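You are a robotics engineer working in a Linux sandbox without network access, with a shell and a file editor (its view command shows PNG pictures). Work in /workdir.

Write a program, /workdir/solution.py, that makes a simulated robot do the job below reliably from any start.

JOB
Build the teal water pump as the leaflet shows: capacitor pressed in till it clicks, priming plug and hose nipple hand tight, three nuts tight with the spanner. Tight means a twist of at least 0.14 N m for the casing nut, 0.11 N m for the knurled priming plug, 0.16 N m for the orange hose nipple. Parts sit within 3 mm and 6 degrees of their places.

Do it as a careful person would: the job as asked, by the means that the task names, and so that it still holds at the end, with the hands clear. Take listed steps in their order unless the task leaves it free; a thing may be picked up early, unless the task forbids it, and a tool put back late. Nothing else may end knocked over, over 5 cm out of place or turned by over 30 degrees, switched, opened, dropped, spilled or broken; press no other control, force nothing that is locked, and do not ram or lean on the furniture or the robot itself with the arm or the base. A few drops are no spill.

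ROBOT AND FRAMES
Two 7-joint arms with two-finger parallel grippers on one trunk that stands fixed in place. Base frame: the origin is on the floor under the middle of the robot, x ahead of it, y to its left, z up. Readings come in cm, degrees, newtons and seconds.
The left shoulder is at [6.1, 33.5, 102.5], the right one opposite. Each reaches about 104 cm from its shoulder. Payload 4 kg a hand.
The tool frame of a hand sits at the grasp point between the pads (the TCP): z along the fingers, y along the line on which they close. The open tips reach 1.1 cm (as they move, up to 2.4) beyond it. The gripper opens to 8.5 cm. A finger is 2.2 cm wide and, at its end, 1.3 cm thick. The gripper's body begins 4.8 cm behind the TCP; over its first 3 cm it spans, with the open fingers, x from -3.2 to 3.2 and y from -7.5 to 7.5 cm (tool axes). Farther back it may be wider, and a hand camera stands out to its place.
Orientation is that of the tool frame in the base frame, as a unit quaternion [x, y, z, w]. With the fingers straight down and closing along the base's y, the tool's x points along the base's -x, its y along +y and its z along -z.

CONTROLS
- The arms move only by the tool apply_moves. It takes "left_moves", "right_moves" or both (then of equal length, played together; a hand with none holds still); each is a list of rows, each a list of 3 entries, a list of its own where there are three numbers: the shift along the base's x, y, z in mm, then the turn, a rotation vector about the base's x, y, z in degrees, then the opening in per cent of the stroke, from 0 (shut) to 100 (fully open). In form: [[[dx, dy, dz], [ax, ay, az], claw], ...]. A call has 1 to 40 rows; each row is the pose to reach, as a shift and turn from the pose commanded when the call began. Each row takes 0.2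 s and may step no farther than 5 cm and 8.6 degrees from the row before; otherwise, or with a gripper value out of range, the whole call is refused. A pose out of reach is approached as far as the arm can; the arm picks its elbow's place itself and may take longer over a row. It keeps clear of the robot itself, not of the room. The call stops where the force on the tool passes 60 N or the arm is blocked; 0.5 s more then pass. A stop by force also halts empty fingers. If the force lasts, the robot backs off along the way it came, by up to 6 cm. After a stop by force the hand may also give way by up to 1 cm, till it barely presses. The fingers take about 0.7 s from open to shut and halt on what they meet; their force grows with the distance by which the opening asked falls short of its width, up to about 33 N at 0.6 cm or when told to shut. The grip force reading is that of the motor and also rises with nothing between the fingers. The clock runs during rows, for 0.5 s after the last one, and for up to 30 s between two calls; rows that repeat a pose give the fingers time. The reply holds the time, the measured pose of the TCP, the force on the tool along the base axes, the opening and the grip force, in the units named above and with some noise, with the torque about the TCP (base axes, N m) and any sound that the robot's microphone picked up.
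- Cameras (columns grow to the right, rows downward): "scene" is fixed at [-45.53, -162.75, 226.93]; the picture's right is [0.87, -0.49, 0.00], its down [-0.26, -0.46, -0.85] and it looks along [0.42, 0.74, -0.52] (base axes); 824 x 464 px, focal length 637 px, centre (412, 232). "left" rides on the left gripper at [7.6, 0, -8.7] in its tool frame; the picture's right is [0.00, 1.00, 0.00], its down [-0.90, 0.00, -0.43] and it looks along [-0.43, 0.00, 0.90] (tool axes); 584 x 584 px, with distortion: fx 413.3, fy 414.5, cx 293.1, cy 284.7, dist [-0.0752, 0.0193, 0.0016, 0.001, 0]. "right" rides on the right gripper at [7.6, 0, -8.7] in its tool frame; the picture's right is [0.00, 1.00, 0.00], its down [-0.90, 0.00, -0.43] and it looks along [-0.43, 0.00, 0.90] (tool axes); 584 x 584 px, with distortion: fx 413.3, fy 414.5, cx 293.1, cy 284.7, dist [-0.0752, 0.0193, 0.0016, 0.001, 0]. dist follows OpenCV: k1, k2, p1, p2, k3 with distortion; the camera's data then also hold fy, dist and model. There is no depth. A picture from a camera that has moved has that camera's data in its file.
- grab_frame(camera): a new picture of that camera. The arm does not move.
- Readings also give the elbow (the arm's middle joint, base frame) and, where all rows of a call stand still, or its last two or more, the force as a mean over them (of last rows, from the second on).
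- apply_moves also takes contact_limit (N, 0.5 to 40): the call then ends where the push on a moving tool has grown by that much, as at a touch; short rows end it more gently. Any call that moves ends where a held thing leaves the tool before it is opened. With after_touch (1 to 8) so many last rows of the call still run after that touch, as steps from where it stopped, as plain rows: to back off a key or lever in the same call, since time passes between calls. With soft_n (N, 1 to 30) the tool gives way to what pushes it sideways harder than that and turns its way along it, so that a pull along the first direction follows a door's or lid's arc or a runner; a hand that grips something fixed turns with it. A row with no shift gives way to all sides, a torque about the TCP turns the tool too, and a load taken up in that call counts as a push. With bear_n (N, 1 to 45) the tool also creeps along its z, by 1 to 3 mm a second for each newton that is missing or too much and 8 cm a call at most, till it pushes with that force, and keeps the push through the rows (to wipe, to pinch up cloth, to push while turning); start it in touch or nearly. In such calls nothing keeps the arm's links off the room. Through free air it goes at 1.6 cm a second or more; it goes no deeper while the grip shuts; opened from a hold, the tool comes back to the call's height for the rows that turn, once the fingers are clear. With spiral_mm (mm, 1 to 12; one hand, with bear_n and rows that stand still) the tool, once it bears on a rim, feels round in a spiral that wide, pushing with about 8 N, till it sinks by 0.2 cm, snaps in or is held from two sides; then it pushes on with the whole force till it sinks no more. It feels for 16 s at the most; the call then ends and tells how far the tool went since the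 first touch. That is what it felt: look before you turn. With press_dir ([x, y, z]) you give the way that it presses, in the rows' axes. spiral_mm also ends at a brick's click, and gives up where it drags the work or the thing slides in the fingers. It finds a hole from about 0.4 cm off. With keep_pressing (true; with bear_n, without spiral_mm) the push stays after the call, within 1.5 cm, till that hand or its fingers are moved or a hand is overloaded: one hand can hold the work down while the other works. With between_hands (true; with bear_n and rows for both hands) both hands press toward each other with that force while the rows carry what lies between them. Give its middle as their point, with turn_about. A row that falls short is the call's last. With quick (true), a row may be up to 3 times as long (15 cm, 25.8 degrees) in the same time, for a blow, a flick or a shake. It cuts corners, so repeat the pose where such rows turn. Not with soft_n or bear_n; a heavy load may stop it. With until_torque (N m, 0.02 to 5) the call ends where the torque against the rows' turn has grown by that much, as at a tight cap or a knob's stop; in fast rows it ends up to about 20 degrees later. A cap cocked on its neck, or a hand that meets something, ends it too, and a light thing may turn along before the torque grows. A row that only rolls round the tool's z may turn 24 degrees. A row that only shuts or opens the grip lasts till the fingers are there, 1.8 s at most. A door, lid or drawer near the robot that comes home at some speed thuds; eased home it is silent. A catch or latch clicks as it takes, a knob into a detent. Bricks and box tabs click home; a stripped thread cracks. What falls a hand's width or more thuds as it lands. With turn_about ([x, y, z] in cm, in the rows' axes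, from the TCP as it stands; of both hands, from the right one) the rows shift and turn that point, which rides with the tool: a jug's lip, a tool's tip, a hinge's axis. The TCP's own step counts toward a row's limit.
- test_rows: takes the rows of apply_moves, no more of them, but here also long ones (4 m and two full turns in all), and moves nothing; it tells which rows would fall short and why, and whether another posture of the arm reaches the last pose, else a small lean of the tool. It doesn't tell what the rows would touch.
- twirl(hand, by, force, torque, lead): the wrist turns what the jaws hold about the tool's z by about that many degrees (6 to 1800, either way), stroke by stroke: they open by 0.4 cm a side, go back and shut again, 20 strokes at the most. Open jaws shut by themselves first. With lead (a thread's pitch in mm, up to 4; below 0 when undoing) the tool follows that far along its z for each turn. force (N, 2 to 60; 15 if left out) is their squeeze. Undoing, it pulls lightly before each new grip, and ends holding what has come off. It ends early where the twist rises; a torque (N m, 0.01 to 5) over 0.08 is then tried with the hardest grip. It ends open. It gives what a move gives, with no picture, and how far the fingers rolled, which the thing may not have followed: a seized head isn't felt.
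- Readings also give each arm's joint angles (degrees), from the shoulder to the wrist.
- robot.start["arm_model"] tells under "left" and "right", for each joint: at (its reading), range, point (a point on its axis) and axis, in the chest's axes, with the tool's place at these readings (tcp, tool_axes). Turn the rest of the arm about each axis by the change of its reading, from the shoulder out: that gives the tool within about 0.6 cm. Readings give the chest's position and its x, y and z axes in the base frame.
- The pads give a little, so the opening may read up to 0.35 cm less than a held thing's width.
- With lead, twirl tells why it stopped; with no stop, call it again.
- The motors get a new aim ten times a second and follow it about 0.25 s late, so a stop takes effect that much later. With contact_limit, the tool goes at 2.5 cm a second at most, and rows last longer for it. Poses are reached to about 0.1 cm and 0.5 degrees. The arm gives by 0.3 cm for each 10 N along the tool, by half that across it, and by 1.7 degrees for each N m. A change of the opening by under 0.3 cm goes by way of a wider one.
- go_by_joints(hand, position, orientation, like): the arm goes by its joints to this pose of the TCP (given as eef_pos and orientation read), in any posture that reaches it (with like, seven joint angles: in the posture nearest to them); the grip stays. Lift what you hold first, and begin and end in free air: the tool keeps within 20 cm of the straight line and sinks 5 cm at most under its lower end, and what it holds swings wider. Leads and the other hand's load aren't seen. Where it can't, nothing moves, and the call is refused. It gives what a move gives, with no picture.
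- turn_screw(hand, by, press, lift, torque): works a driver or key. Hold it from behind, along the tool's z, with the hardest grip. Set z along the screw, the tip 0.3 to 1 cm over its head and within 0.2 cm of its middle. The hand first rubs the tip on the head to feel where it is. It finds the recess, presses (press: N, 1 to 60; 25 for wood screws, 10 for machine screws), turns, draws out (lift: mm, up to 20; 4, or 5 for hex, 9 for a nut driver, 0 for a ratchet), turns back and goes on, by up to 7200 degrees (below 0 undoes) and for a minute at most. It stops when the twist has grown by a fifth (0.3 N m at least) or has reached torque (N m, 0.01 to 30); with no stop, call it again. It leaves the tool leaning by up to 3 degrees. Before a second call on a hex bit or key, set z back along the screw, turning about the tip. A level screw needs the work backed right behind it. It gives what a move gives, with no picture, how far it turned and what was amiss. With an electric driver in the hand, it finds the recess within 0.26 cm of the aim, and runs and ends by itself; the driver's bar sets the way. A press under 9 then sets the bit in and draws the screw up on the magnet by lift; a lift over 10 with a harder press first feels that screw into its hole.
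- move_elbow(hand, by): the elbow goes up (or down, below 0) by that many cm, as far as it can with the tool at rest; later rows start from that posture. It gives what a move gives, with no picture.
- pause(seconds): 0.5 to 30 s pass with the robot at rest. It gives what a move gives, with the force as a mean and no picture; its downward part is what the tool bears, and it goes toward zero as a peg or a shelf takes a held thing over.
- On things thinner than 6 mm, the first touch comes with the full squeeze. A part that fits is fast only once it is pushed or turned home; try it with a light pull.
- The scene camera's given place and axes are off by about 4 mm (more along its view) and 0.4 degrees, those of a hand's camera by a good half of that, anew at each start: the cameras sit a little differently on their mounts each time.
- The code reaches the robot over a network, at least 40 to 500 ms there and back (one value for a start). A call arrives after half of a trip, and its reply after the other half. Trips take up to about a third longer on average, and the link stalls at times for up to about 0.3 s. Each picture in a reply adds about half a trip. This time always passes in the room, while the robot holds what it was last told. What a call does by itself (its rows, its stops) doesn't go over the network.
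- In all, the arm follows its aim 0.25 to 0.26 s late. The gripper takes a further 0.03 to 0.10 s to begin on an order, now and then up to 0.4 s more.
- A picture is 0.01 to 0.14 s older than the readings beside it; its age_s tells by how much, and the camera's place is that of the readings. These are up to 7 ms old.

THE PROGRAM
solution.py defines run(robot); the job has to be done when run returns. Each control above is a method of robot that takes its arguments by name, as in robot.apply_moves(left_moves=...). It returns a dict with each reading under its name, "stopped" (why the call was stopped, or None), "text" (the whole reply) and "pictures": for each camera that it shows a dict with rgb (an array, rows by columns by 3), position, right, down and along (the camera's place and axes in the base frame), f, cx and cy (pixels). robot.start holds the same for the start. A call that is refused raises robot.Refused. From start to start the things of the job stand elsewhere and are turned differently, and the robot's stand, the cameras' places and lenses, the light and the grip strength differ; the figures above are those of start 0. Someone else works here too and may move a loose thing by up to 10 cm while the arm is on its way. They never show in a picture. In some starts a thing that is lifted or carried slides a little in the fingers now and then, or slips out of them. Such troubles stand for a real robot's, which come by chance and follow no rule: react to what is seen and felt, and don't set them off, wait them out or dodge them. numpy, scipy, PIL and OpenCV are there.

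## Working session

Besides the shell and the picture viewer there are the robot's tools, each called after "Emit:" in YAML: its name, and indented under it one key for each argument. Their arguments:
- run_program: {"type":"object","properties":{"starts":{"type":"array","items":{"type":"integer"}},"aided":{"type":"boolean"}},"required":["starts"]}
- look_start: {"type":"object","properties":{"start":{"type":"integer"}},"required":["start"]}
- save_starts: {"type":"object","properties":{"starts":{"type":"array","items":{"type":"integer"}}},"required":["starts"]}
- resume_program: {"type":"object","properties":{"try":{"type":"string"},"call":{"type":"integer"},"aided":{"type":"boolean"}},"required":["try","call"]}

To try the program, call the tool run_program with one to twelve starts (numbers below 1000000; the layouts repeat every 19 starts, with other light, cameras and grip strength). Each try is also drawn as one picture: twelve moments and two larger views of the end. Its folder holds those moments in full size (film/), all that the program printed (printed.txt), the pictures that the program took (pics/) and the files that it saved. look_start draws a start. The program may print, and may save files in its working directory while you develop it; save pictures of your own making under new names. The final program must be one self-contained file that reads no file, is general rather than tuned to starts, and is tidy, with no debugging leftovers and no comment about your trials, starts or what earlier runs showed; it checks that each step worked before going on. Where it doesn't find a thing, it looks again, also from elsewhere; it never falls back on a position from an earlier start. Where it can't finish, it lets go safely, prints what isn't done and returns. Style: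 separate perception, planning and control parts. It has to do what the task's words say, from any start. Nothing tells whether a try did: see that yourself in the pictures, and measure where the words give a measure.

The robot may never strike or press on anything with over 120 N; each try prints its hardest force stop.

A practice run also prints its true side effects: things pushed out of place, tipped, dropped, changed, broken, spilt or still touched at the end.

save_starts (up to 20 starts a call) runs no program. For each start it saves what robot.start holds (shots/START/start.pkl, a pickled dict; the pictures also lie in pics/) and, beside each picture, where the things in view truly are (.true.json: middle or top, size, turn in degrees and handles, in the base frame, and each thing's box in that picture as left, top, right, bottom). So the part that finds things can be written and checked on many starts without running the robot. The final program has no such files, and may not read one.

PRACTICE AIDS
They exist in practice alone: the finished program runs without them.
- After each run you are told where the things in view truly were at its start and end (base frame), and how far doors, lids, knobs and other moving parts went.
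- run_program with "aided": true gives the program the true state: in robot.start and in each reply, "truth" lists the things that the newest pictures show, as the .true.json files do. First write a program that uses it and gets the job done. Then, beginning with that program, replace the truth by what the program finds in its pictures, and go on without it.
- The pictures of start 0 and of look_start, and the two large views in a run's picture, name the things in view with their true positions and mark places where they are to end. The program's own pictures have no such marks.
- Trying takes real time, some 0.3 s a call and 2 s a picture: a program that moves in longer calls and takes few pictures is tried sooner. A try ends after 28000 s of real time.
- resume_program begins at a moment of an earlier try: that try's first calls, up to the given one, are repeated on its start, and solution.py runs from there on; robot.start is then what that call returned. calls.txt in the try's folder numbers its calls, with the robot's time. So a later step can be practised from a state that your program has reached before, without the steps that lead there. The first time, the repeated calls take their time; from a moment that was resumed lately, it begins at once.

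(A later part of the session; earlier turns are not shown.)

```bash
cd /workdir; cat dev/src/40_plan.py
```

```text
# ======================================================================================
# Planning
# ======================================================================================

CAMERA_AT = np.array([7.6, 0.0, -8.7])
CAMERA_LOOK = unit([-0.43, 0.0, 0.903])
LEVEL_TILT = 25.5           # at this lean of the hand its camera looks straight down
HAND_BODY = ((-3.8, 3.8), (-3.8, 3.8), (-14.0, -4.8))
HAND_CAMERA = ((5.0, 10.0), (-2.2, 2.2), (-11.5, -7.5))
HAND_WRIST = ((-5.0, 5.0), (-5.0, 5.0), (-35.0, -16.0))
WRIST_BACK = 30.95
WRIST_REACH = 72.3
WRIST_LEFT = 56.3           # farther left the forearm would meet the wall


def view_pose(target, distance, yaw=0.0, tilt=LEVEL_TILT):
    """The hand's pose from which its camera looks at a point."""
    axes = hand_axes(yaw, tilt)
    return frame(target - axes @ (distance * CAMERA_LOOK + CAMERA_AT), axes)


def pinch(point, width, yaw, tilt, depth):
    """The hand's pose with a point between the pads, so far behind the tips."""
    axes = hand_axes(yaw, tilt)
    return frame(point - axes[:, 2] * (tip_reach(width) - depth), axes)


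def hand_points(pose, opening):
    return place(pose, np.vstack([box_points(box, 4) for box in (*finger_boxes(opening), HAND_BODY, HAND_CAMERA)]))


@dataclass
class Grip:
    """Where the fingers take a part: its width there, and the height of the tips' lowest corner."""
    width: float
    low: float
    tilt: float = 0.0
    depth: float = 0.4      # how far behind the tips the pads cross the part's axis
    spare: float = 1.6      # how much wider the fingers open to reach round it
    offset: tuple = (0, 0)  # of the fingers from the part's axis: toward the camera, and to the left
    yaw: float = 0.0        # of the hand on the part
    period: float = 0.0     # the turn after which the same grip fits again; 0 for any

    def pose(self, foot, yaw, tilt=None):
        tilt = self.tilt if tilt is None else tilt
        height = self.low + self.depth * np.cos(np.radians(tilt)) + 1.1 * np.sin(np.radians(abs(tilt)))
        return pinch(foot + turn(UP, yaw) @ [*self.offset, height], self.width, yaw, tilt, self.depth)

    def yaws(self, pose):
        if not self.period:
            return np.arange(-90.0, 91.0, 5.0)
        return wrap(yaw_of(pose) + self.yaw + np.arange(0, 360, self.period))


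@dataclass
class Seat:
    """Where a part goes, in the housing's frame."""
    part: Part
    grip: Grip
    foot: np.ndarray        # where its foot ends
    entry: float            # the height of its foot where it begins to go on
    period: float = 0.0     # the turn after which it fits again; 0 for any
    look: Part = None       # how the pump looks from then on, if that changes
    reach: float = 0.0      # if not 0, the height down to which its foot is carried
    slack: float = 0.3      # how far short of that it may stop
    proud: float = 0.4      # how much too high it may look in its place
    twist: float = 0.0      # for a screwed fitting, the torque to give it


CUP_GRIP = Grip(3.68, 3.9, 28, 0.95, 1.8)
SPANNER_GRIP = Grip(1.35, -0.3, spare=1.05, offset=(-7.6, 0), yaw=180, period=360)

CAPACITOR_SEAT = Seat(CAPACITOR, Grip(3.0, 3.1, 25, 1.1), CUP * [1, 1, 0] + UP * 4.3, CUP[2], proud=1.4)
ROTOR_SEAT = Seat(ROTOR, Grip(1.2, 9.4, 28, 1.6, 2.0), UP * 3.0, 9.8)
BEARING_SEAT = Seat(BEARING, Grip(3.2, 0.15), UP * 11.2, SHAFT_TOP)
SHIELD_SEAT = Seat(SHIELD, Grip(4.15, 2.13), UP * 10.8, SHAFT_TOP, 120, SHIELDED)
GASKET_SEAT = Seat(GASKET, Grip(1.0, -0.45, spare=0.7, offset=(0, -4.0), yaw=-90, period=360),
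                   UP * 12.4, 13.9, look=GASKETED, reach=14.15)
SEAL_SEAT = Seat(SEAL, Grip(2.4, 0.3), UP * 13.4, SHAFT_TOP)
IMPELLER_SEAT = Seat(IMPELLER, Grip(5.85, 0.08, spare=1.35, yaw=-6.5, period=60), UP * 14.8, SHAFT_TOP, 360)
CASING_SEAT = Seat(CASING, Grip(3.5, 4.55, 22, 0.55), UP * 12.58, STUD_TOP + 0.15, 360, CLOSED)
PLUG_SEAT = Seat(PLUG, Grip(2.2, 1.05), PLUG_PORT + UP * 11.8, 17.55,
                 reach=17.3, slack=0.6, proud=0.6, twist=0.17)
NIPPLE_SEAT = Seat(NIPPLE, Grip(3.3, 1.2), NIPPLE_PORT + UP * 11.78, 18.75,
                   reach=18.45, slack=0.6, proud=0.7, twist=0.225)

NUT_FOOT = 13.58
NUT_SEATS = {angle: Seat(NUT, Grip(1.3, 0.1, spare=1.0, period=60), polar(STUD_CIRCLE, angle, NUT_FOOT),
                         STUD_TOP, 180, reach=14.33, slack=0.42) for angle in STUD_ANGLES}
NUT_OFFSET = 0.6            # the pads stand this far outward of a nut that they turn, to clear the casing
NUT_STROKE = 60.0
NUT_STROKES = 36            # from the start of the thread to the seat
NUT_EASE = 45.0             # a nut is turned back so far from its seat, lest it tip the casing
NUT_SHUT, NUT_LOOSE = 0.9, 1.9
NUT_TWIST = 0.26
SPANNER_PLAY = 12.0         # how far the spanner turns on a nut that is already tight
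SPANNER_ROOM = {0.0: (-80, 112), 120.0: (-112, 112), -120.0: (-112, 80)}   # from a stud's outward line
FITTING_LEAD = 0.17
FIRST_TURN = 130.0          # that starts a fitting's thread
LIFT_SPARE = 1.5            # how much wider than a fallen part the fingers open

STACKING_PLACE = upright((73.5, 30.3, 0), 0.0)
SCREWING_PLACE = upright((69.9, 36.5, 0), -66.0)
PARKING_PLACE = np.array([52.0, 30.0, 28.0])
TOW_PIVOT = np.array([1.7, 0.0, 0.0])
TOW_TURN = 36.0


def clearance(pose, opening, obstacles):
    """How far the hand stays from things given as points with all below them solid."""
    near = obstacles[np.linalg.norm((obstacles - pose[:3, 3])[:, :2], axis=1) < 14]
    apart = hand_points(pose, opening)[:, None] - near
    return float(np.maximum(np.linalg.norm(apart[..., :2], axis=2), apart[..., 2]).min(initial=9.0))


def choose_grasp(kinematics, grip, pose, obstacles, goal=None, period=0.0, shun=()):
    """The hand's yaw and lean for taking a part, so that it can also be brought to a goal.

    shun: grasps at which the fingers have met something.
    """
    foot, options = pose[:3, 3], []
    heading = kinematics.heading(foot) if period else max(0.0, kinematics.heading(foot))
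    for lean in (0, 6, 12, 20):
        tilt = grip.tilt + lean
        for yaw in grip.yaws(pose):
            level = grip.pose(foot, yaw, tilt)
            grasp, opening = tipping(pose) @ level, grip.width + grip.spare
            poses = [raised(grasp, 4)]
            cost = 2000 * lean + wrap(yaw - heading * bool(tilt)) ** 2
            cost += 2e4 * (hand_points(level, opening)[:, 2].min() - hand_points(grasp, opening)[:, 2].min())
            if goal is not None and period:
                carried = upright(goal[:3, 3], yaw_of(pose) + wrap(yaw_of(goal) - yaw_of(pose), period))
                poses.append(raised(carried @ inverse(pose) @ grasp, 3))
                cost += yaw_of(poses[1]) ** 2
            if all(kinematics.reaches(p) and abs(yaw_of(p)) < 125 for p in poses):
                cost += 1e5 * max(0.0, 0.6 - clearance(grasp, opening, obstacles))
                cost += 1e4 * sum(abs(wrap(yaw - yaw_of(other), 180)) < 30 for other in shun)
                options.append((cost, yaw, tilt))
        if options and min(options)[0] < 2000 * (lean + 6):
            break
    if not options:
        raise Failed("it lies out of the arm's reach")
    return min(options)[1:]


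class Ground:
    """How high things stand on the bench: holders wherever no mat shows, the known things, and the walls."""

    def __init__(self, maps, bodies, bench):
        bare = np.any([is_mat(image) & clear for image, clear in maps], 0)
        heights = np.where(cv2.medianBlur(bare.astype(np.uint8), 5), 0.0, 1.5)
        for points in bodies:
            hull = cv2.convexHull(self.cells(points)[:, ::-1].astype(np.int32))
            patch = cv2.fillConvexPoly(np.zeros_like(heights), hull, points[:, 2].max() - bench)
            heights = np.maximum(heights, cv2.dilate(patch, np.ones((7, 7))))
        heights[MAP_XS > 88.0] = heights[:, MAP_YS > 60.0] = 99.0
        self.bench, self.tops = bench, bench + heights

    @staticmethod
    def cells(points):
        cells = np.round((points[..., :2] - [MAP_XS[0], MAP_YS[0]]) / MAP_STEP).astype(int)
        return np.clip(cells, 0, [len(MAP_XS) - 1, len(MAP_YS) - 1])

    def overlap(self, points):
        """How deep points reach into things, summed."""
        cells = self.cells(points)
        return np.clip(self.tops[cells[..., 0], cells[..., 1]] + 0.1 - points[..., 2], 0, 2).sum(-1)


@dataclass
class Lift:
    """A way to take a fallen part, and the lean of the hand that sets it down again."""
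    grasp: np.ndarray
    width: float
    tilt: float
    cost: float

    def points(self, pose):
        return np.vstack([hand_points(pose, self.width + LIFT_SPARE), place(pose, box_points(HAND_WRIST, 5))])


def waist(part, pose):
    """The middle of a part's thickest piece, and its width."""
    radius, low, high = max(part.solid.cylinders)
    return place(pose, UP * (low + high) / 2), 2 * radius


def lifts(part, pose):
    """Ways to turn a fallen part: upright if the hand can lean that far, else only onto its side."""
    (point, width), axis = waist(part, pose), pose[:3, 2]
    tipping_angle = np.degrees(np.arctan2(part.solid.cylinders[0][0], part.height / 2))
    settles = tipping_angle - 8 if tipping_angle > 45 else 0.0      # from this lean it drops onto its foot
    ends = ((0, settles, 0), (90, 0, 40), (-90, 0, 40))
    period = 180 if part.solid.reversible else 360
    yaws = np.arange(-150, 151, 30) if axis[2] < -0.9 else bearing_of(axis) + np.array([0, 180])
    for yaw, tilt, depth in itertools.product(yaws, (-35, -28, -14, 0, 14, 28, 45, 62), (1.0, 0.6, 0.25)):
        lean = np.degrees(np.arctan2(axis @ polar(1, yaw), axis[2]))
        for (end, slack, cost), turns in itertools.product(ends, (-period, 0, period)):
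            needed = tilt + lean + turns - end
            setting = np.clip(np.clip(needed, -28, 62), needed - slack, needed + slack)
            if -35 <= setting <= 78 and not (end and part is IMPELLER):
                cost += max(0, setting - 62) + 0.1 * (abs(tilt) + abs(needed - setting)) - 4 * depth
                yield Lift(pinch(point, width, yaw, tilt, depth), width, setting, cost)
    if abs(axis[2]) < 0.45 and 2 < part.height < 6.5:
        for side, tilt, depth in itertools.product((90, -90), (-20, 0, 20), (0.8, 0.3)):
            grasp = pinch(place(pose, UP * part.height / 2), part.height, bearing_of(axis) + side, tilt, depth)
            yield Lift(grasp, part.height, tilt, 50 + 0.1 * abs(tilt) - 4 * depth)


def choose_lift(kinematics, part, pose, ground, shun):
    """The best way to take a fallen part; shun: grasps at which the fingers have met something."""
    def cost(lift):
        again = sum(np.linalg.norm(turn_between(lift.grasp, grasp)) < 12 for grasp in shun)
        return lift.cost + 60 * again + 8 * ground.overlap(lift.points(lift.grasp))

    options = [lift for lift in lifts(part, pose)
               if hand_points(lift.grasp, lift.width)[:, 2].min() > ground.bench + 0.05]
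    for lift in sorted(options, key=cost):
        if kinematics.can_descend(lift.grasp):
            return lift
    raise Failed("it lies out of the arm's reach")


def choose_spot(kinematics, part, pose, lift, ground):
    """The hand's pose that sets a lifted part down on the bare mat, with room to take it up again."""
    spots = np.array(list(itertools.product(np.arange(51, 80, 1.5), np.arange(4, 56, 1.5), [ground.bench])))
    options = []
    for yaw in range(-140, 141, 20):
        hand = frame(rotation=hand_axes(yaw, lift.tilt))
        rest = hand @ inverse(lift.grasp) @ pose
        (point, width), edges = waist(part, rest), place(rest, part.solid.edges.points)
        origin = np.r_[point[:2], edges[:, 2].min()]
        hand, point, edges = shifted(hand, -origin), point - origin, edges - origin
        lying = 80 < lean_of(rest) < 100
        again = pinch(point, width, bearing_of(rest[:3, 2]) * lying, -28 * lying, 0.3)
        if abs(yaw_of(again)) > 150:
            continue
        points = np.vstack([lift.points(hand), lift.points(again), edges, ring(part.radius + 0.8, 0.2).points])
        for spot, overlap in zip(spots, ground.overlap(points + spots[:, None])):
            if kinematics.reaches(shifted(again, spot + 5 * UP)):
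                cost = 8 * overlap + 0.03 * abs(yaw) + 0.1 * gap(frame(spot), pose)
                options.append((cost, shifted(hand, spot)))
    for _, hand in sorted(options, key=lambda option: option[0])[:300]:
        if kinematics.can_descend(hand):
            return hand
    raise Failed("there is no room to set it down")


def standoff(pose, distance):
    """A pose short of another from which the camera sees past the held part."""
    yaw = yaw_of(pose)
    back = shifted(pose, polar(-distance, yaw, 1.5))
    return turned(back, -15 if lean_of(pose) > 168 else 0, back[:3, 3], polar(1, yaw + 90))


def arc(pose, centre, start, end, rows, opening):
    """Waypoints that turn the hand about an upright axis."""
    return [(turned(pose, start + (end - start) * (k + 1) / rows, centre), opening) for k in range(rows)]


def nut_hand(centre, outward):
    """The hand's pose at the start of a stroke on a nut, with its tips just over the casing's ear."""
    grip = Grip(1.3, NUT_FOOT + 0.13, offset=(NUT_OFFSET if abs(wrap(outward)) < 90 else -NUT_OFFSET, 0))
    return grip.pose(centre, wrap(outward, 180) + NUT_STROKE / 2)


def nut_stroke(start, centre, done=0.0, rows=3):
    """Waypoints that turn a nut, with a light push onto its thread."""
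    return arc(raised(start, -0.04), centre, -done, -NUT_STROKE, rows, NUT_SHUT)


def nut_regrip(start, centre):
    """Waypoints that open the fingers, turn them back and shut them on the next pair of flats."""
    back = arc(start, centre, -NUT_STROKE, 0, 3, NUT_LOOSE)
    return [(nut_stroke(start, centre)[-1][0], NUT_LOOSE), *back, back[-1], (start, NUT_SHUT)]


def tow_path(start, goal):
    """Poses of the pump while it is drawn by its cup like a trailer: swivel, roll, swivel."""
    goal = upright([*goal[:2, 3], start[2, 3]], yaw_of(goal))
    first, last = place(start, TOW_PIVOT), place(goal, TOW_PIVOT)
    heading = yaw_of(start) + wrap(bearing_of(first - last) - yaw_of(start), 180)
    corners = [start, goal]
    if abs(place(inverse(start), last)[1]) > 1.6:
        corners[1:1] = [upright(pivot - turn(UP, heading) @ TOW_PIVOT, heading) for pivot in (first, last)]
    poses = []
    for a, b in zip(corners, corners[1:]):
        count = 1 + int(np.linalg.norm(place(b, CUP) - place(a, CUP)) / 0.5)
        poses += [between(a, b, (k + 1) / count) for k in range(count)]
    return list(itertools.takewhile(lambda p: abs(wrap(yaw_of(p) - yaw_of(start))) <= TOW_TURN, poses))[:37]


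def stands_at(pump, goal):
    """Whether the pump stands near enough to a working place."""
    x, y = (pump - goal)[:2, 3]
    return -0.8 < x < 0.7 and abs(y) < 2.2 and abs(wrap(yaw_of(pump) - yaw_of(goal))) < 5.5


def workable(kinematics, pump):
    """Whether the fingers and the spanner can get at all three nuts."""
    hands = [nut_hand(place(pump, polar(STUD_CIRCLE, angle)), yaw_of(pump) + angle) for angle in STUD_ANGLES]
    return (gap(pump, SCREWING_PLACE) < 4.0 and abs(wrap(yaw_of(pump) - yaw_of(SCREWING_PLACE))) < 16
            and all(kinematics.reaches(raised(hand, 2.0)) for hand in hands)
            and all(spanner_sweep(kinematics, pump, angle) for angle in STUD_ANGLES))


def wiggle(start, centre, radius):
    """Waypoints that circle outward and back while they rock about an upright axis."""
    return [(shifted(turned(start, 3.0 * np.sin(k * np.pi / 2.5), centre), polar(radius * np.sin(k * np.pi / 30), 45 * k)), 0.0)
            for k in range(1, 31)]


def spanner_sweep(kinematics, pump, angle):
    """The directions of the handle, first and last, between which a nut can be turned, or None."""
    outward = yaw_of(pump) + angle
    centre = place(pump, polar(STUD_CIRCLE, angle, STUD_TOP + 1.0))
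    low, high = SPANNER_ROOM[angle]
    runs = [[]]
    for handle in outward + np.arange(high, low - 1, -2.0):
        pose = SPANNER_GRIP.pose(centre, handle + 180)
        if kinematics.reaches(pose) and abs(yaw_of(pose)) < 106:
            runs[-1].append(handle)
        elif runs[-1]:
            runs.append([])
    handles = max(runs, key=len)
    if len(handles) < 31:
        return None
    sweeps = [(handles[k], handles[min(k + 35, len(handles) - 1)]) for k in range(max(1, len(handles) - 35))]
    return min(sweeps, key=lambda sweep: abs(wrap(np.mean(sweep) + 180)))


def between(start, end, share):
    rotation = Rotation.from_rotvec(turn_between(start, end) * share, degrees=True).as_matrix()
    return frame(start[:3, 3] + share * (end[:3, 3] - start[:3, 3]), rotation @ start[:3, :3])


class Kinematics:
    """The arm's chain of joints, to choose postures with the elbow up and inboard."""

    def __init__(self, model, chest):
        self.rest, self.range = np.array(model["at"]), np.array(model["range"])
        self.points, self.axes = np.array(model["point"]) + chest, unit(model["axis"])
        self.tool = frame(np.array(model["tcp"]) + chest, np.array(model["tool_axes"]).T)
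        self.shoulder = self.points[1]

    def forward(self, angles):
        rotations = Rotation.from_rotvec(self.axes * (angles - self.rest)[:, None], degrees=True).as_matrix()
        link, points, axes = np.eye(4), [], []
        for point, axis, rotation in zip(self.points, self.axes, rotations):
            points.append(place(link, point))
            axes.append(link[:3, :3] @ axis)
            link = link @ frame(point - rotation @ point, rotation)
        return link @ self.tool, np.array(points), np.array(axes)

    def correction(self, angles, pose, joints):
        """The least change of some joints that brings the tool to a pose, and the miss before it."""
        tool, points, axes = self.forward(angles)
        miss = np.r_[pose[:3, 3] - tool[:3, 3], 30 * np.radians(turn_between(tool, pose))]
        jacobian = np.c_[np.cross(axes, tool[:3, 3] - points), 30 * axes].T * joints
        step = np.degrees(jacobian.T @ np.linalg.solve(jacobian @ jacobian.T + 2 * np.eye(6), miss))
        return step * min(1, 20 / (np.abs(step).max() + 1e-9)), np.abs(miss).max()

    def solve(self, pose, swivel):
        angles = np.array([0, 45, swivel, 60, 0, 60, np.clip(-yaw_of(pose), -165, 165)], float)
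        for _ in range(80):
            step, miss = self.correction(angles, pose, np.arange(7) != 2)
            if miss < 0.05:
                return angles
            angles = np.clip(angles + step, self.range[:, 0] + 2, self.range[:, 1] - 2)
        return None

    def elbow_swing(self, angles, poses):
        """How far the elbow gets outboard of the shoulder while the tool goes through the poses."""
        here, points, _ = self.forward(angles)
        widest = points[3, 1]
        for pose in poses:
            count = 1 + int(np.linalg.norm(turn_between(here, pose)) / 5 + np.linalg.norm((pose - here)[:3, 3]) / 2)
            for k in range(count):
                angles = angles + self.correction(angles, between(here, pose, (k + 1) / count), 1)[0]
            here = pose
            widest = max(widest, self.forward(angles)[1][3, 1])
        return widest - self.shoulder[1]

    def posture(self, pose, ahead=()):
        """Joint angles for a pose that keep the elbow inboard, also through the poses ahead."""
        for swivel in range(10, 80, 10):
            angles = self.solve(pose, swivel)
            if angles is not None and self.elbow_swing(angles, ahead) < 3.0:
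                return angles
        return None

    def can_descend(self, pose):
        """Whether the hand gets straight down to a pose, with the wrist bent."""
        angles = self.posture(raised(pose, 4), [pose]) if self.reaches(raised(pose, 4)) else None
        return angles is not None and abs(angles[5]) > 15 and abs(angles[6]) < 165

    def reaches(self, pose):
        wrist = place(pose, [0, 0, -WRIST_BACK])
        return np.linalg.norm(wrist - self.shoulder) < WRIST_REACH and wrist[1] < WRIST_LEFT

    def heading(self, point):
        return bearing_of(point - self.shoulder)

    def within_reach(self, pose):
        """The pose, drawn off the wall and toward the shoulder on its level as far as needed."""
        pose = shifted(pose, [0, min(0.0, WRIST_LEFT - 0.01 - place(pose, [0, 0, -WRIST_BACK])[1]), 0])
        for _ in range(200):
            if self.reaches(pose):
                break
            pose = shifted(pose, polar(-0.2, self.heading(place(pose, [0, 0, -WRIST_BACK]))))
        return pose
```

```bash
cd /workdir; cat dev/src/50_arm.py; sed -n 1,400p dev/src/60_job.py
```

```text
# ======================================================================================
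# Control
# ======================================================================================

STROKE = 8.5
ELBOW_ROOM = 8.0


class Arm:
    """The left arm, moved by absolute poses."""

    def __init__(self, robot):
        self.robot = robot
        self.kinematics = Kinematics(robot.start["arm_model"]["left"],
                                     np.array(robot.start["chest position"]))
        self.mount = np.eye(4)
        self.opening = STROKE
        self.heard = ""
        self.load = 0.0
        self.read(robot.start)
        self.aim = self.pose

    def read(self, reply):
        self.reply = reply
        self.pose = frame(reply["left_eef_pos"], Rotation.from_quat(reply["left_orientation"]).as_matrix())
        self.width = reply["left_width"]
        self.angles = np.array(reply["left_joint angles"])
        self.force = np.array(reply.get("left_mean force", reply["left_force"]))
        self.torque = np.array(reply["left_wrist_torque"])
        self.stopped = reply["stopped"]
        self.heard += reply["text"]
        return self.stopped

    def call(self, control, goal=None, **arguments):
        """Runs a control, keeps track of the commanded pose, and notices a lost load."""
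        stopped = self.read(getattr(self.robot, control)(**arguments))
        if goal is not None and stopped and "row's line" in stopped:
            way = goal[:3, 3] - self.aim[:3, 3]
            share = (self.pose - self.aim)[:3, 3] @ way / max(way @ way, 1e-9)
            self.aim = between(self.aim, goal, np.clip(share, 0, 1))
        elif goal is not None and not stopped and np.linalg.norm((goal - self.pose)[:3, 3]) < 1.0:
            self.aim = goal
        elif control != "pause":
            self.aim = self.pose
        if self.load and (self.width < 0.6 * self.load or "left the tool" in (stopped or "")):
            self.load = 0.0
            raise Dropped("it slipped out of the fingers")
        if "left the tool" in (stopped or ""):
            raise Failed("a move was cut short")
        return stopped

    def play(self, steps, **options):
        """Runs rows given as (shift, turn, opening) from the commanded pose."""
        rows = [[[float(v) for v in np.multiply(shift, 10)], [float(v) for v in rotation],
                 float(np.clip(100 * opening / STROKE, 0, 100))] for shift, rotation, opening in steps]
        poses = [frame(self.aim[:3, 3] + shift,
                       Rotation.from_rotvec(rotation, degrees=True).as_matrix() @ self.aim[:3, :3])
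                 for shift, rotation, _ in steps]
        room = max(ELBOW_ROOM, self.kinematics.elbow_swing(self.angles, []) + 2)
        if self.kinematics.elbow_swing(self.angles, poses) > room:
            raise Failed("the elbow would swing out too far")
        self.opening = steps[-1][2]
        return self.call("apply_moves", poses[-1], left_moves=rows, **options)

    def step(self, shift=(0, 0, 0), rotation=(0, 0, 0), pace=3.0, spin=6.0, hold=0, opening=None, **options):
        """Shifts and turns the hand in a straight line, by at most pace and spin a row."""
        shift, rotation = np.array(shift, float), np.array(rotation, float)
        opening = self.opening if opening is None else opening
        count = int(np.ceil(max(np.linalg.norm(shift) / pace, np.linalg.norm(rotation) / spin, 1e-6)))
        count = min(count, 40 - hold)
        shares = [min(1, (k + 1) / count) for k in range(count + hold)]
        return self.play([(shift * s, rotation * s, opening) for s in shares], **options)

    def move(self, pose, **options):
        return self.step(pose[:3, 3] - self.aim[:3, 3], turn_between(self.aim, pose), **options)

    def follow(self, waypoints, **options):
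        """Runs through (pose, opening) pairs, one to a row."""
        return self.play([(pose[:3, 3] - self.aim[:3, 3], turn_between(self.aim, pose), opening)
                          for pose, opening in waypoints], **options)

    def orbit(self, centre, angle, hold=0):
        """Turns the hand about an upright axis."""
        waypoints = arc(self.aim, centre, 0, angle, 1 + int(abs(angle) / 6), self.opening)
        return self.follow(waypoints + waypoints[-1:] * hold)

    def settle(self, pose, within=0.04, tries=6):
        """Moves to a pose and works off the error that the joints' friction leaves."""
        self.move(pose, pace=1.5, hold=3)
        for _ in range(tries):
            miss, twist = pose[:3, 3] - self.pose[:3, 3], turn_between(self.pose, pose)
            if self.stopped or (np.linalg.norm(miss * [1, 1, 0.5]) < within and np.linalg.norm(twist) < 0.4):
                break
            self.step(0.6 * miss, twist if np.linalg.norm(twist) > 0.3 else 0 * twist, hold=3)

    def swing(self, pose, ahead=()):
        """Goes to a pose in free air by the joints, which also renews the posture."""
        angles = self.kinematics.posture(pose, ahead)
        if angles is None:
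            raise Failed("a place is out of the arm's reach")
        if self.call("go_by_joints", pose, hand="left", position=pose[:3, 3].tolist(), like=angles.tolist(),
                     orientation=Rotation.from_matrix(pose[:3, :3]).as_quat().tolist()):
            raise Failed("the arm met something on its way")

    def travel(self, pose, clear, ahead=()):
        """Goes up to the clear height, across, and down to the pose."""
        def aloft(at):
            return self.kinematics.within_reach(raised(at, max(0.0, clear - at[2, 3])))

        if self.pose[2, 3] < clear - 0.5:
            self.move(aloft(self.pose))
        self.swing(aloft(pose), [pose, *ahead])
        if np.linalg.norm(self.pose[:3, 3] - pose[:3, 3]) > 0.3:
            self.move(pose, pace=0.5, contact_limit=12)
        if self.stopped:
            raise Failed("the hand met something on its way")

    def lower(self, depth, force, pace=0.1):
        """Goes straight down; tells whether it touched something."""
        return self.step(-UP * depth, pace=pace, contact_limit=force)

    def feel(self, force):
        """Presses down, feels round in a small spiral for the way in, and pushes on."""
        row = [[0, 0, 0], [0, 0, 0], 100 * self.opening / STROKE]
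        self.call("apply_moves", left_moves=[row] * 3, bear_n=force, spiral_mm=2.5, press_dir=[0, 0, -1])

    def grip(self, opening):
        self.load = 0.0
        self.step(opening=opening, hold=1)
        return self.width

    def twist(self, centre):
        """The torque with which the hand turns a thing clockwise about an upright axis."""
        return float(self.torque[2] + np.cross(self.pose[:3, 3] - centre, self.force)[2] / 100)

    def sidestep(self):
        """The shift that would ease a sideways push on the resting tool, if there is one."""
        push = self.force * [1, 1, 0]
        return np.clip(0.03 * push, -0.12, 0.12) * (np.linalg.norm(push) > 1.2)

    def wait(self, seconds=0.5):
        self.call("pause", seconds=seconds)

    def look(self):
        self.wait()
        picture = self.robot.grab_frame(camera="left")["pictures"]["left"]
        return View(picture, self.pose, self.width, self.mount)


# ======================================================================================
# The job
# ======================================================================================

BENCH_GUESS = 74.0
WORK_AREA = (46.0, 91.0, -4.0, 62.0)
LEVEL_VIEWS = ((54, 42, 36, 0, 25), (70, 44, 36, 0, 25), (68, 14, 36, 0, 25), (52, 14, 32, 0, 25))
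SLANTED_VIEWS = ((66, 24, 37, -65, 15), (60, 30, 37, 0, 0), (66, 30, 37, 60, 15), (76, 32, 34, 0, 55))
LOOSE = (HOUSING, CASING, SHIELD, GASKET, IMPELLER, ROTOR, SPANNER, BEARING, NIPPLE, CAPACITOR, SEAL, PLUG)
LIKELY = 0.3                # an outline's score that confirms a thing where it is expected


@dataclass(eq=False)
class Thing:
    """A loose part: where it was last seen lying and, while it is carried, its pose in the hand."""
    part: Part
    pose: np.ndarray = None
    held: np.ndarray = None
    near: np.ndarray = None     # where it was lost from sight
    home: np.ndarray = None     # where it is put back
    shun: tuple = ()            # poses of the hand at which the fingers met something beside it


class Job:
    def __init__(self, robot):
        self.arm = Arm(robot)
        self.bench = BENCH_GUESS
        self.things = [Thing(part) for part in (*LOOSE, NUT, NUT, NUT)]
        self.pump = None
        self.look = HOUSING             # how the pump looks by now
        self.height = ROTOR.rest + ROTOR.height
        self.carried = None
        self.maps = {}                  # of the bench as it was found
        self.key = 0.0                  # the turn of the shaft's flat in the housing
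        self.strokes = 0                # made on the nut in work
        self.spanner_turn = 0.0         # made on the nut in work
        self.spanner_turns = []         # made on the nuts before it
        self.threaded = False           # whether the fitting in work has taken its thread

    # ---------------------------------------------------------------- finding things

    def thing(self, part):
        return next(thing for thing in self.things if thing.part is part)

    def clear(self, hang=2.6):
        """The height at which the tool passes over everything with so much hanging below it."""
        return self.bench + self.height + 1.5 + hang

    def sweep(self, stations):
        views = []
        for x, y, distance, yaw, tilt in stations:
            pose = view_pose(np.array([x, y, self.bench]), distance, yaw, tilt)
            self.arm.travel(self.arm.kinematics.within_reach(pose), self.clear())
            views.append(self.arm.look())
        return views

    def taken(self, thing, core=5.0):
        """Places that belong to other things, each with its radius."""
        places = [(other.pose, other.part.radius) for other in self.things
                  if other is not thing and other.pose is not None]
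        if self.pump is None:
            return places
        studs = [(frame(self.stud(angle)), 1.0) for angle in STUD_ANGLES if thing.part is NUT]
        return places + studs + [(self.pump, core)]

    def pump_bodies(self):
        if self.pump is None:
            return []
        bodies = [(FINS + STUDS + ring(1.5, self.height)).points, CAPACITOR.body * [1.2, 1.2, 1] + CAPACITOR_SEAT.foot]
        bodies += [np.r_[CASING.body, OUTLET.points] + CASING_SEAT.foot] if self.look is CLOSED else []
        return [place(self.pump, points) for points in bodies]

    def bodies(self, thing):
        """Everything that is known but one thing, each as points whose hull holds it."""
        return self.pump_bodies() + [place(other.pose, other.part.body) for other in self.things
                                     if other is not thing and other.pose is not None]

    def survey(self):
        """Calibrates the camera and finds the bench and the parts on it."""
        arm = self.arm
        arm.robot.go_by_joints(hand="right", position=[37, -35, 108], orientation=[0, 1, 0, 0])
        level, slanted = self.sweep(LEVEL_VIEWS), self.sweep(SLANTED_VIEWS)
        arm.mount = calibrate(level + slanted)
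        for view in level + slanted:
            view.correct(arm.mount)
        heights = []
        for thing in self.things:
            found = detect(level, thing.part, self.bench + thing.part.rest, WORK_AREA, self.taken(thing), rise=0.3)
            if found and found[0][1] > thing.part.sure:
                thing.pose = found[0][0]
                heights.append(thing.pose[2, 3] - thing.part.rest)
        if not heights:
            raise Failed("no part of the pump is to be seen")
        self.bench = float(np.median(heights))
        for thing in self.things:
            if thing.pose is not None:
                thing.pose[2, 3] = self.bench + thing.part.rest
        for stations, views in ((LEVEL_VIEWS, level), (SLANTED_VIEWS, slanted)):
            self.maps[stations] = [bench_map(view, self.bench) for view in views]
        housing = self.thing(HOUSING)
        self.pump = self.search(housing) if housing.pose is None else housing.pose
        self.things.remove(housing)

    def leads(self, thing):
        """Points where a lost thing may rest: where it was lost, where something like it shows, or on the pump."""
        part, taken = thing.part, self.taken(thing)
        if thing.near is not None and (self.pump is None or gap(thing.near, self.pump) > 6.0):
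            yield np.r_[thing.near[:2, 3], self.bench]
        for stations in (LEVEL_VIEWS, SLANTED_VIEWS):
            views = self.sweep(stations)
            found = [fit for rest in {part.rest, 0.0} for fit in detect(views, part, self.bench + rest, WORK_AREA, taken)]
            found = [(np.r_[pose[:2, 3], self.bench], score) for pose, score in sorted(found, key=lambda fit: -fit[1])]
            yield from [point for point, score in found[:2] if score > part.sure]
            maps = [bench_map(without(view, self.bodies(thing)), self.bench) for view in views]
            yield from novelties(maps, self.maps[stations], part, self.bench)[:10]
            yield from [point for point, score in found[:2] if score > 0.2]
            if self.pump is not None and stations is LEVEL_VIEWS:
                views = self.look_round(self.pump[:3, 3] + UP * (self.height - 3), 26)
                found = [fit for rise in np.arange(6.0, self.height + 0.5) for fit in
                         detect(views, part, self.bench + rise, around(self.pump, 9.0), self.hidden(thing), 1, 0.6)]
                yield from [pose[:3, 3] - UP for pose, score in sorted(found, key=lambda fit: -fit[1])[:2] if score > 0.2]

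    def hidden(self, thing):
        """Places where something else would pass for a thing."""
        return self.taken(thing, 1.5 if thing.part.colour == "grey" else 0.0)

    def look_round(self, point, distance):
        """Three pictures of a place, from above and from the sides that the pump doesn't hide."""
        arm, views = self.arm, []
        away = 180.0 if self.pump is None else bearing_of(point - self.pump[:3, 3])
        obstacles = np.vstack([point, *self.bodies(None)])
        for offset in (polar(1, away), polar(distance / 3, away - 70), polar(distance / 3, away + 70)):
            pose = view_pose(np.minimum(point + offset, [86, 53, 999]), distance)
            while clearance(arm.kinematics.within_reach(pose), STROKE, obstacles) < 2.5:
                pose = raised(pose, 1.0)
            arm.travel(arm.kinematics.within_reach(pose), self.clear())
            views.append(without(arm.look(), self.pump_bodies()[:1] if point[2] < self.bench + 4 else []))
        return views

    def search(self, thing):
        """The pose of a lost thing, whichever way up it rests."""
        part, seen, best = thing.part, [], (None, 0.0)
        self.arm.grip(STROKE)
        for point in self.leads(thing):
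            if all(np.linalg.norm(point - other) > 1.2 + 0.3 * part.extent for other in seen):
                seen.append(point)
                views = self.look_round(point, 16.5 + max(part.extent, part.height / 2))
                best = max(best, study(views, part, point, self.hidden(thing)), key=lambda fit: fit[1])
                if best[1] > part.sure or (best[1] > LIKELY and len(seen) > 3):
                    return best[0]
        if best[1] > 0.25:
            return best[0]
        raise Failed(f"the {part.name} is not to be found")

    def lose(self, thing, near):
        if thing.near is None or gap(near, thing.near) > 1.0:
            thing.shun = ()
        thing.pose, thing.near = None, near

    def spot(self, thing):
        """Renews a thing's pose from close by."""
        view, was, part = self.arm.look(), thing.pose, thing.part
        if lean_of(was) > 0.1:
            found = [refine([view], part.outline, was, (0.3, 0.3, 0, 0, 0, 3 * bool(part.period)))]
        else:
            found = detect([view], part, was[2, 3], around(was, 1.0), count=2)
        if found and found[0][1] > LIKELY:
            pose = found[0][0]
            spin = wrap(yaw_of(pose) - yaw_of(was), part.period) if part.period else 0.0
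            thing.pose = frame(pose[:3, 3], turn(UP, spin) @ was[:3, :3])
            if gap(pose, was) < 0.6:
                return view
        else:
            self.lose(thing, was)
        raise Failed("it was not where it had been")

    def sight_pump(self, view):
        """Renews the pump's pose from a picture; if it isn't where it was, finds it anew."""
        if self.carried:
            view = past(view, self.carried.part, self.carried.held)
        pose, score = refine([view], self.look.outline, self.pump, (0.4, 0.4, 0, 0, 0, 3))
        if score < LIKELY:
            self.find_pump()
            raise Failed("the pump was not where it had been")
        self.pump = pose

    def find_pump(self, *looks):
        """Finds the pump round its last place, as it has looked so far or in other ways."""
        arm, thing = self.arm, self.carried
        for yaw, distance in ((0, 22), (-30, 28), (30, 28)):
            pose = view_pose(self.pump[:3, 3] + UP * self.height, distance, yaw)
            if thing:
                pose = shifted(pose, polar(-8.0, yaw + 60 * (thing.part is SPANNER)))
            arm.travel(arm.kinematics.within_reach(pose), self.clear(self.hang()))
            view = past(arm.look(), thing.part, thing.held) if thing else arm.look()
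            for look in (self.look, *looks):
                found = detect([view], look, self.bench, around(self.pump, 13.0), count=3)
                if found and found[0][1] > LIKELY:
                    pose = found[0][0]
                    options = [turned(pose, a, pose[:3, 3]) for a in np.arange(0, 360, look.period)]
                    pose = min(options, key=lambda option: abs(wrap(yaw_of(option) - yaw_of(self.pump))))
                    self.pump = refine([view], look.outline, pose, (0.3, 0.3, 0, 0, 0, 2))[0]
                    return
        raise Failed("the pump is not to be found")

    def overview(self, *looks):
        """A picture of the pump from straight above, between the open fingers; renews its pose."""
        arm = self.arm
        for _ in range(2):
            pose = view_pose(self.pump[:3, 3] + UP * self.height, 17, yaw_of(self.pump) / 2)
            arm.travel(arm.kinematics.within_reach(pose), self.clear())
            arm.grip(STROKE)
            view = arm.look()
            for look in (*looks, self.look):
                pose, score = refine([view], look.outline, self.pump, (0.4, 0.4, 0, 0, 0, 3))
                if score > LIKELY:
                    self.pump = pose
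                    return view
            self.find_pump(*looks)
        raise Failed("the pump doesn't show clearly")

    # ---------------------------------------------------------------- handling

    def hang(self):
        """How far below the tool point the fingers or their load reach."""
        return max(2.6, -(self.arm.pose[:3, :3] @ self.carried.held[:3, 3])[2]) if self.carried else 2.6

    def fetch(self, thing, grip, goal=None, period=0.0):
        """Takes a thing up from where it lies, with a grip that will also do at a goal."""
        arm, part = self.arm, thing.part
        if thing.pose is None:
            self.recover(thing)
        if part is IMPELLER:
            self.find_flat(thing)
        if part is GASKET and (lean_of(thing.pose) > 0.1 or thing.pose[2, 3] < self.bench + part.rest - 0.4):
            grip = replace(grip, period=0)
        obstacles = np.vstack(self.bodies(thing))
        yaw, tilt = choose_grasp(arm.kinematics, grip, thing.pose, obstacles, goal, period, thing.shun)
        foot, tipped = thing.pose[:3, 3], tipping(thing.pose)
        if not part.period:
            thing.pose = tipped @ upright(foot, yaw - grip.yaw)
        on_part = inverse(thing.pose) @ tipped @ grip.pose(foot, yaw, tilt)
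        above = max(0.0, part.height - grip.low) + 0.8
        arm.travel(arm.kinematics.within_reach(thing.pose @ raised(on_part, above + 2.7)), self.clear(),
                   [thing.pose @ on_part])
        arm.grip(grip.width + grip.spare)
        self.spot(thing)
        if arm.move(thing.pose @ raised(on_part, above), pace=0.5, contact_limit=6):
            thing.shun += (thing.pose @ on_part,)
            raise Failed("the fingers met something")
        self.take(thing, thing.pose, thing.pose @ on_part, grip.width, 0.25 + max(0.0, -grip.low))
        self.check_hold(arm.look())

    def take(self, thing, pose, grasp, width, short):
        """Goes down round a thing, shuts the fingers and lifts it; they may stop so far short of the grasp."""
        arm, opening = self.arm, self.arm.opening
        touched = arm.move(grasp, pace=0.25, contact_limit=5)
        if arm.pose[2, 3] > grasp[2, 3] + short:
            thing.shun += (grasp,)
            raise Failed("the fingers met something")
        if not touched:
            arm.settle(grasp, 0.06, 2)
        if abs(arm.grip(0.0) - width) > 0.4:
            arm.grip(opening)
            thing.shun += (grasp,)
            raise Failed("the fingers did not close on it")
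        thing.held, self.carried, arm.load = inverse(arm.pose) @ pose, thing, arm.width
        if thing.home is None or thing.part is not SPANNER:
            thing.home = pose
        arm.step(UP * 3.0, pace=1.0)

    def recover(self, thing):
        """Finds a lost thing, and stands it up again if it has fallen over."""
        for _ in range(5):
            pose = self.search(thing)
            if lean_of(pose) < LEANING or thing.part.solid is None:
                thing.pose = pose
                return
            self.lose(thing, frame(waist(thing.part, pose)[0]))
            self.turn_over(thing, pose)
        raise Failed("it doesn't stay upright")

    def turn_over(self, thing, pose):
        """Takes a fallen part and sets it down upright, or at least so that it can be stood up next."""
        arm, part = self.arm, thing.part
        ground = Ground([bench_map(view, self.bench) for view in self.sweep(LEVEL_VIEWS)], self.bodies(thing), self.bench)
        lift = choose_lift(arm.kinematics, part, pose, ground, thing.shun)
        spot = choose_spot(arm.kinematics, part, pose, lift, ground)
        arm.grip(lift.width + LIFT_SPARE)
        arm.travel(raised(lift.grasp, 4.0), self.clear(9.0), [lift.grasp])
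        self.take(thing, pose, lift.grasp, lift.width, 0.5)
        arm.travel(raised(spot, 3.0), self.clear(9.0), [spot])
        arm.settle(raised(spot, 1.2), 0.1, 2)
        arm.lower(2.0, 3, 0.08)
        self.part_with()
        arm.grip(lift.width + LIFT_SPARE)
        arm.step(UP * 4.0, pace=0.5)

    def check_hold(self, view):
        thing = self.carried
        held, score = in_hand(view, thing.part, thing.held)
        if score > 0.2:
            thing.held = held

    def holding(self, pose):
        """The hand's pose that gives the carried thing this pose."""
        return pose @ inverse(self.carried.held)

    def foot_height(self):
        """Of the carried thing, over the bench."""
        return (self.arm.pose @ self.carried.held)[2, 3] - self.bench

    def release(self):
        self.carried = None
        self.arm.grip(self.arm.width + 0.7)

    def part_with(self):
        """Notes that the carried thing is no longer in the hand, and where that was."""
        thing = self.carried
        self.lose(thing, self.arm.pose @ thing.held @ frame(UP * min(thing.part.height / 2, 4.2)))
        self.carried, self.arm.load = None, 0.0

    def withdraw(self):
        """Takes the hand straight up, off whatever it is at."""
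        arm = self.arm
        rise = self.clear(self.hang()) - arm.pose[2, 3]
        if rise > 0.5:
            arm.move(arm.kinematics.within_reach(raised(arm.aim, min(rise, 4.0))), pace=1.5)

    def put_back(self):
        """Sets the carried thing down where it was taken from."""
        arm, thing = self.arm, self.carried
        arm.travel(arm.kinematics.within_reach(self.holding(raised(thing.home, 3.0))), self.clear(self.hang()))
        if not self.holds_fallen():
            self.check_hold(arm.look())
        arm.settle(self.holding(raised(thing.home, 1.2)), 0.06, 3)
        arm.lower(1.2 if thing.part is SPANNER else 1.5, 5)
        if self.holds_fallen():
            self.part_with()
        else:
            thing.pose = thing.home
        self.release()
        self.withdraw()

    def holds_fallen(self):
        return self.carried is not None and lean_of(self.carried.home) > LEANING

    def attempt(self, label, action, *arguments, tries=9):
        """Runs a step, and again after a mishap; every other time with a fresh grip."""
        for count in range(tries):
            try:
                if count:
                    self.withdraw()
                    if self.holds_fallen() or (self.carried and count % 2 == 0):
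                        self.put_back()
                return action(*arguments)
            except (Failed, self.arm.robot.Refused) as trouble:
                print(f"{label}: {trouble}")
                if isinstance(trouble, Dropped):
                    self.part_with()
        raise Failed(label)

    # ---------------------------------------------------------------- moving the pump

    def tow(self, goal):
        """Draws the pump by its cup to where the hand can work on it from straight above."""
        arm = self.arm
        for _ in range(5):
            if workable(arm.kinematics, self.pump) if self.look is CLOSED else stands_at(self.pump, goal):
                return
            if self.carried:
                self.put_back()
            if self.look is CLOSED:
                self.find_pump()
            route = tow_path(self.pump, goal)
            lag = np.clip(-0.15 * (yaw_of(self.pump) + yaw_of(route[-1])), -15, 15)

            def at_cup(pump):
                return CUP_GRIP.pose(place(pump, CUP * [1, 1, 0]), yaw_of(pump) + lag)

            ahead = [at_cup(pump) for pump in (self.pump, *route[::4], route[-1])]
            arm.travel(ahead[0] @ frame((0, 0, -7)), self.clear(), ahead)
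            arm.grip(CUP_GRIP.width + CUP_GRIP.spare)
            if self.look is not CLOSED:
                self.sight_pump(arm.look())
            route = tow_path(self.pump, goal)
            if arm.move(at_cup(self.pump), pace=0.5, contact_limit=10):
                raise Failed("the fingers met something at the cup")
            if abs(arm.grip(0.0) - CUP_GRIP.width) < 0.4:
                arm.follow([(at_cup(pump), 0.0) for pump in route + route[-1:] * 2])
                self.pump = route[-1]
            arm.grip(CUP_GRIP.width + CUP_GRIP.spare)
            self.find_pump()
        raise Failed("the pump doesn't follow to its working place")

    # ---------------------------------------------------------------- stacking

    def bring(self, seat, key):
        """Carries a part over its seat; gives its pose there for a height of its foot.
```

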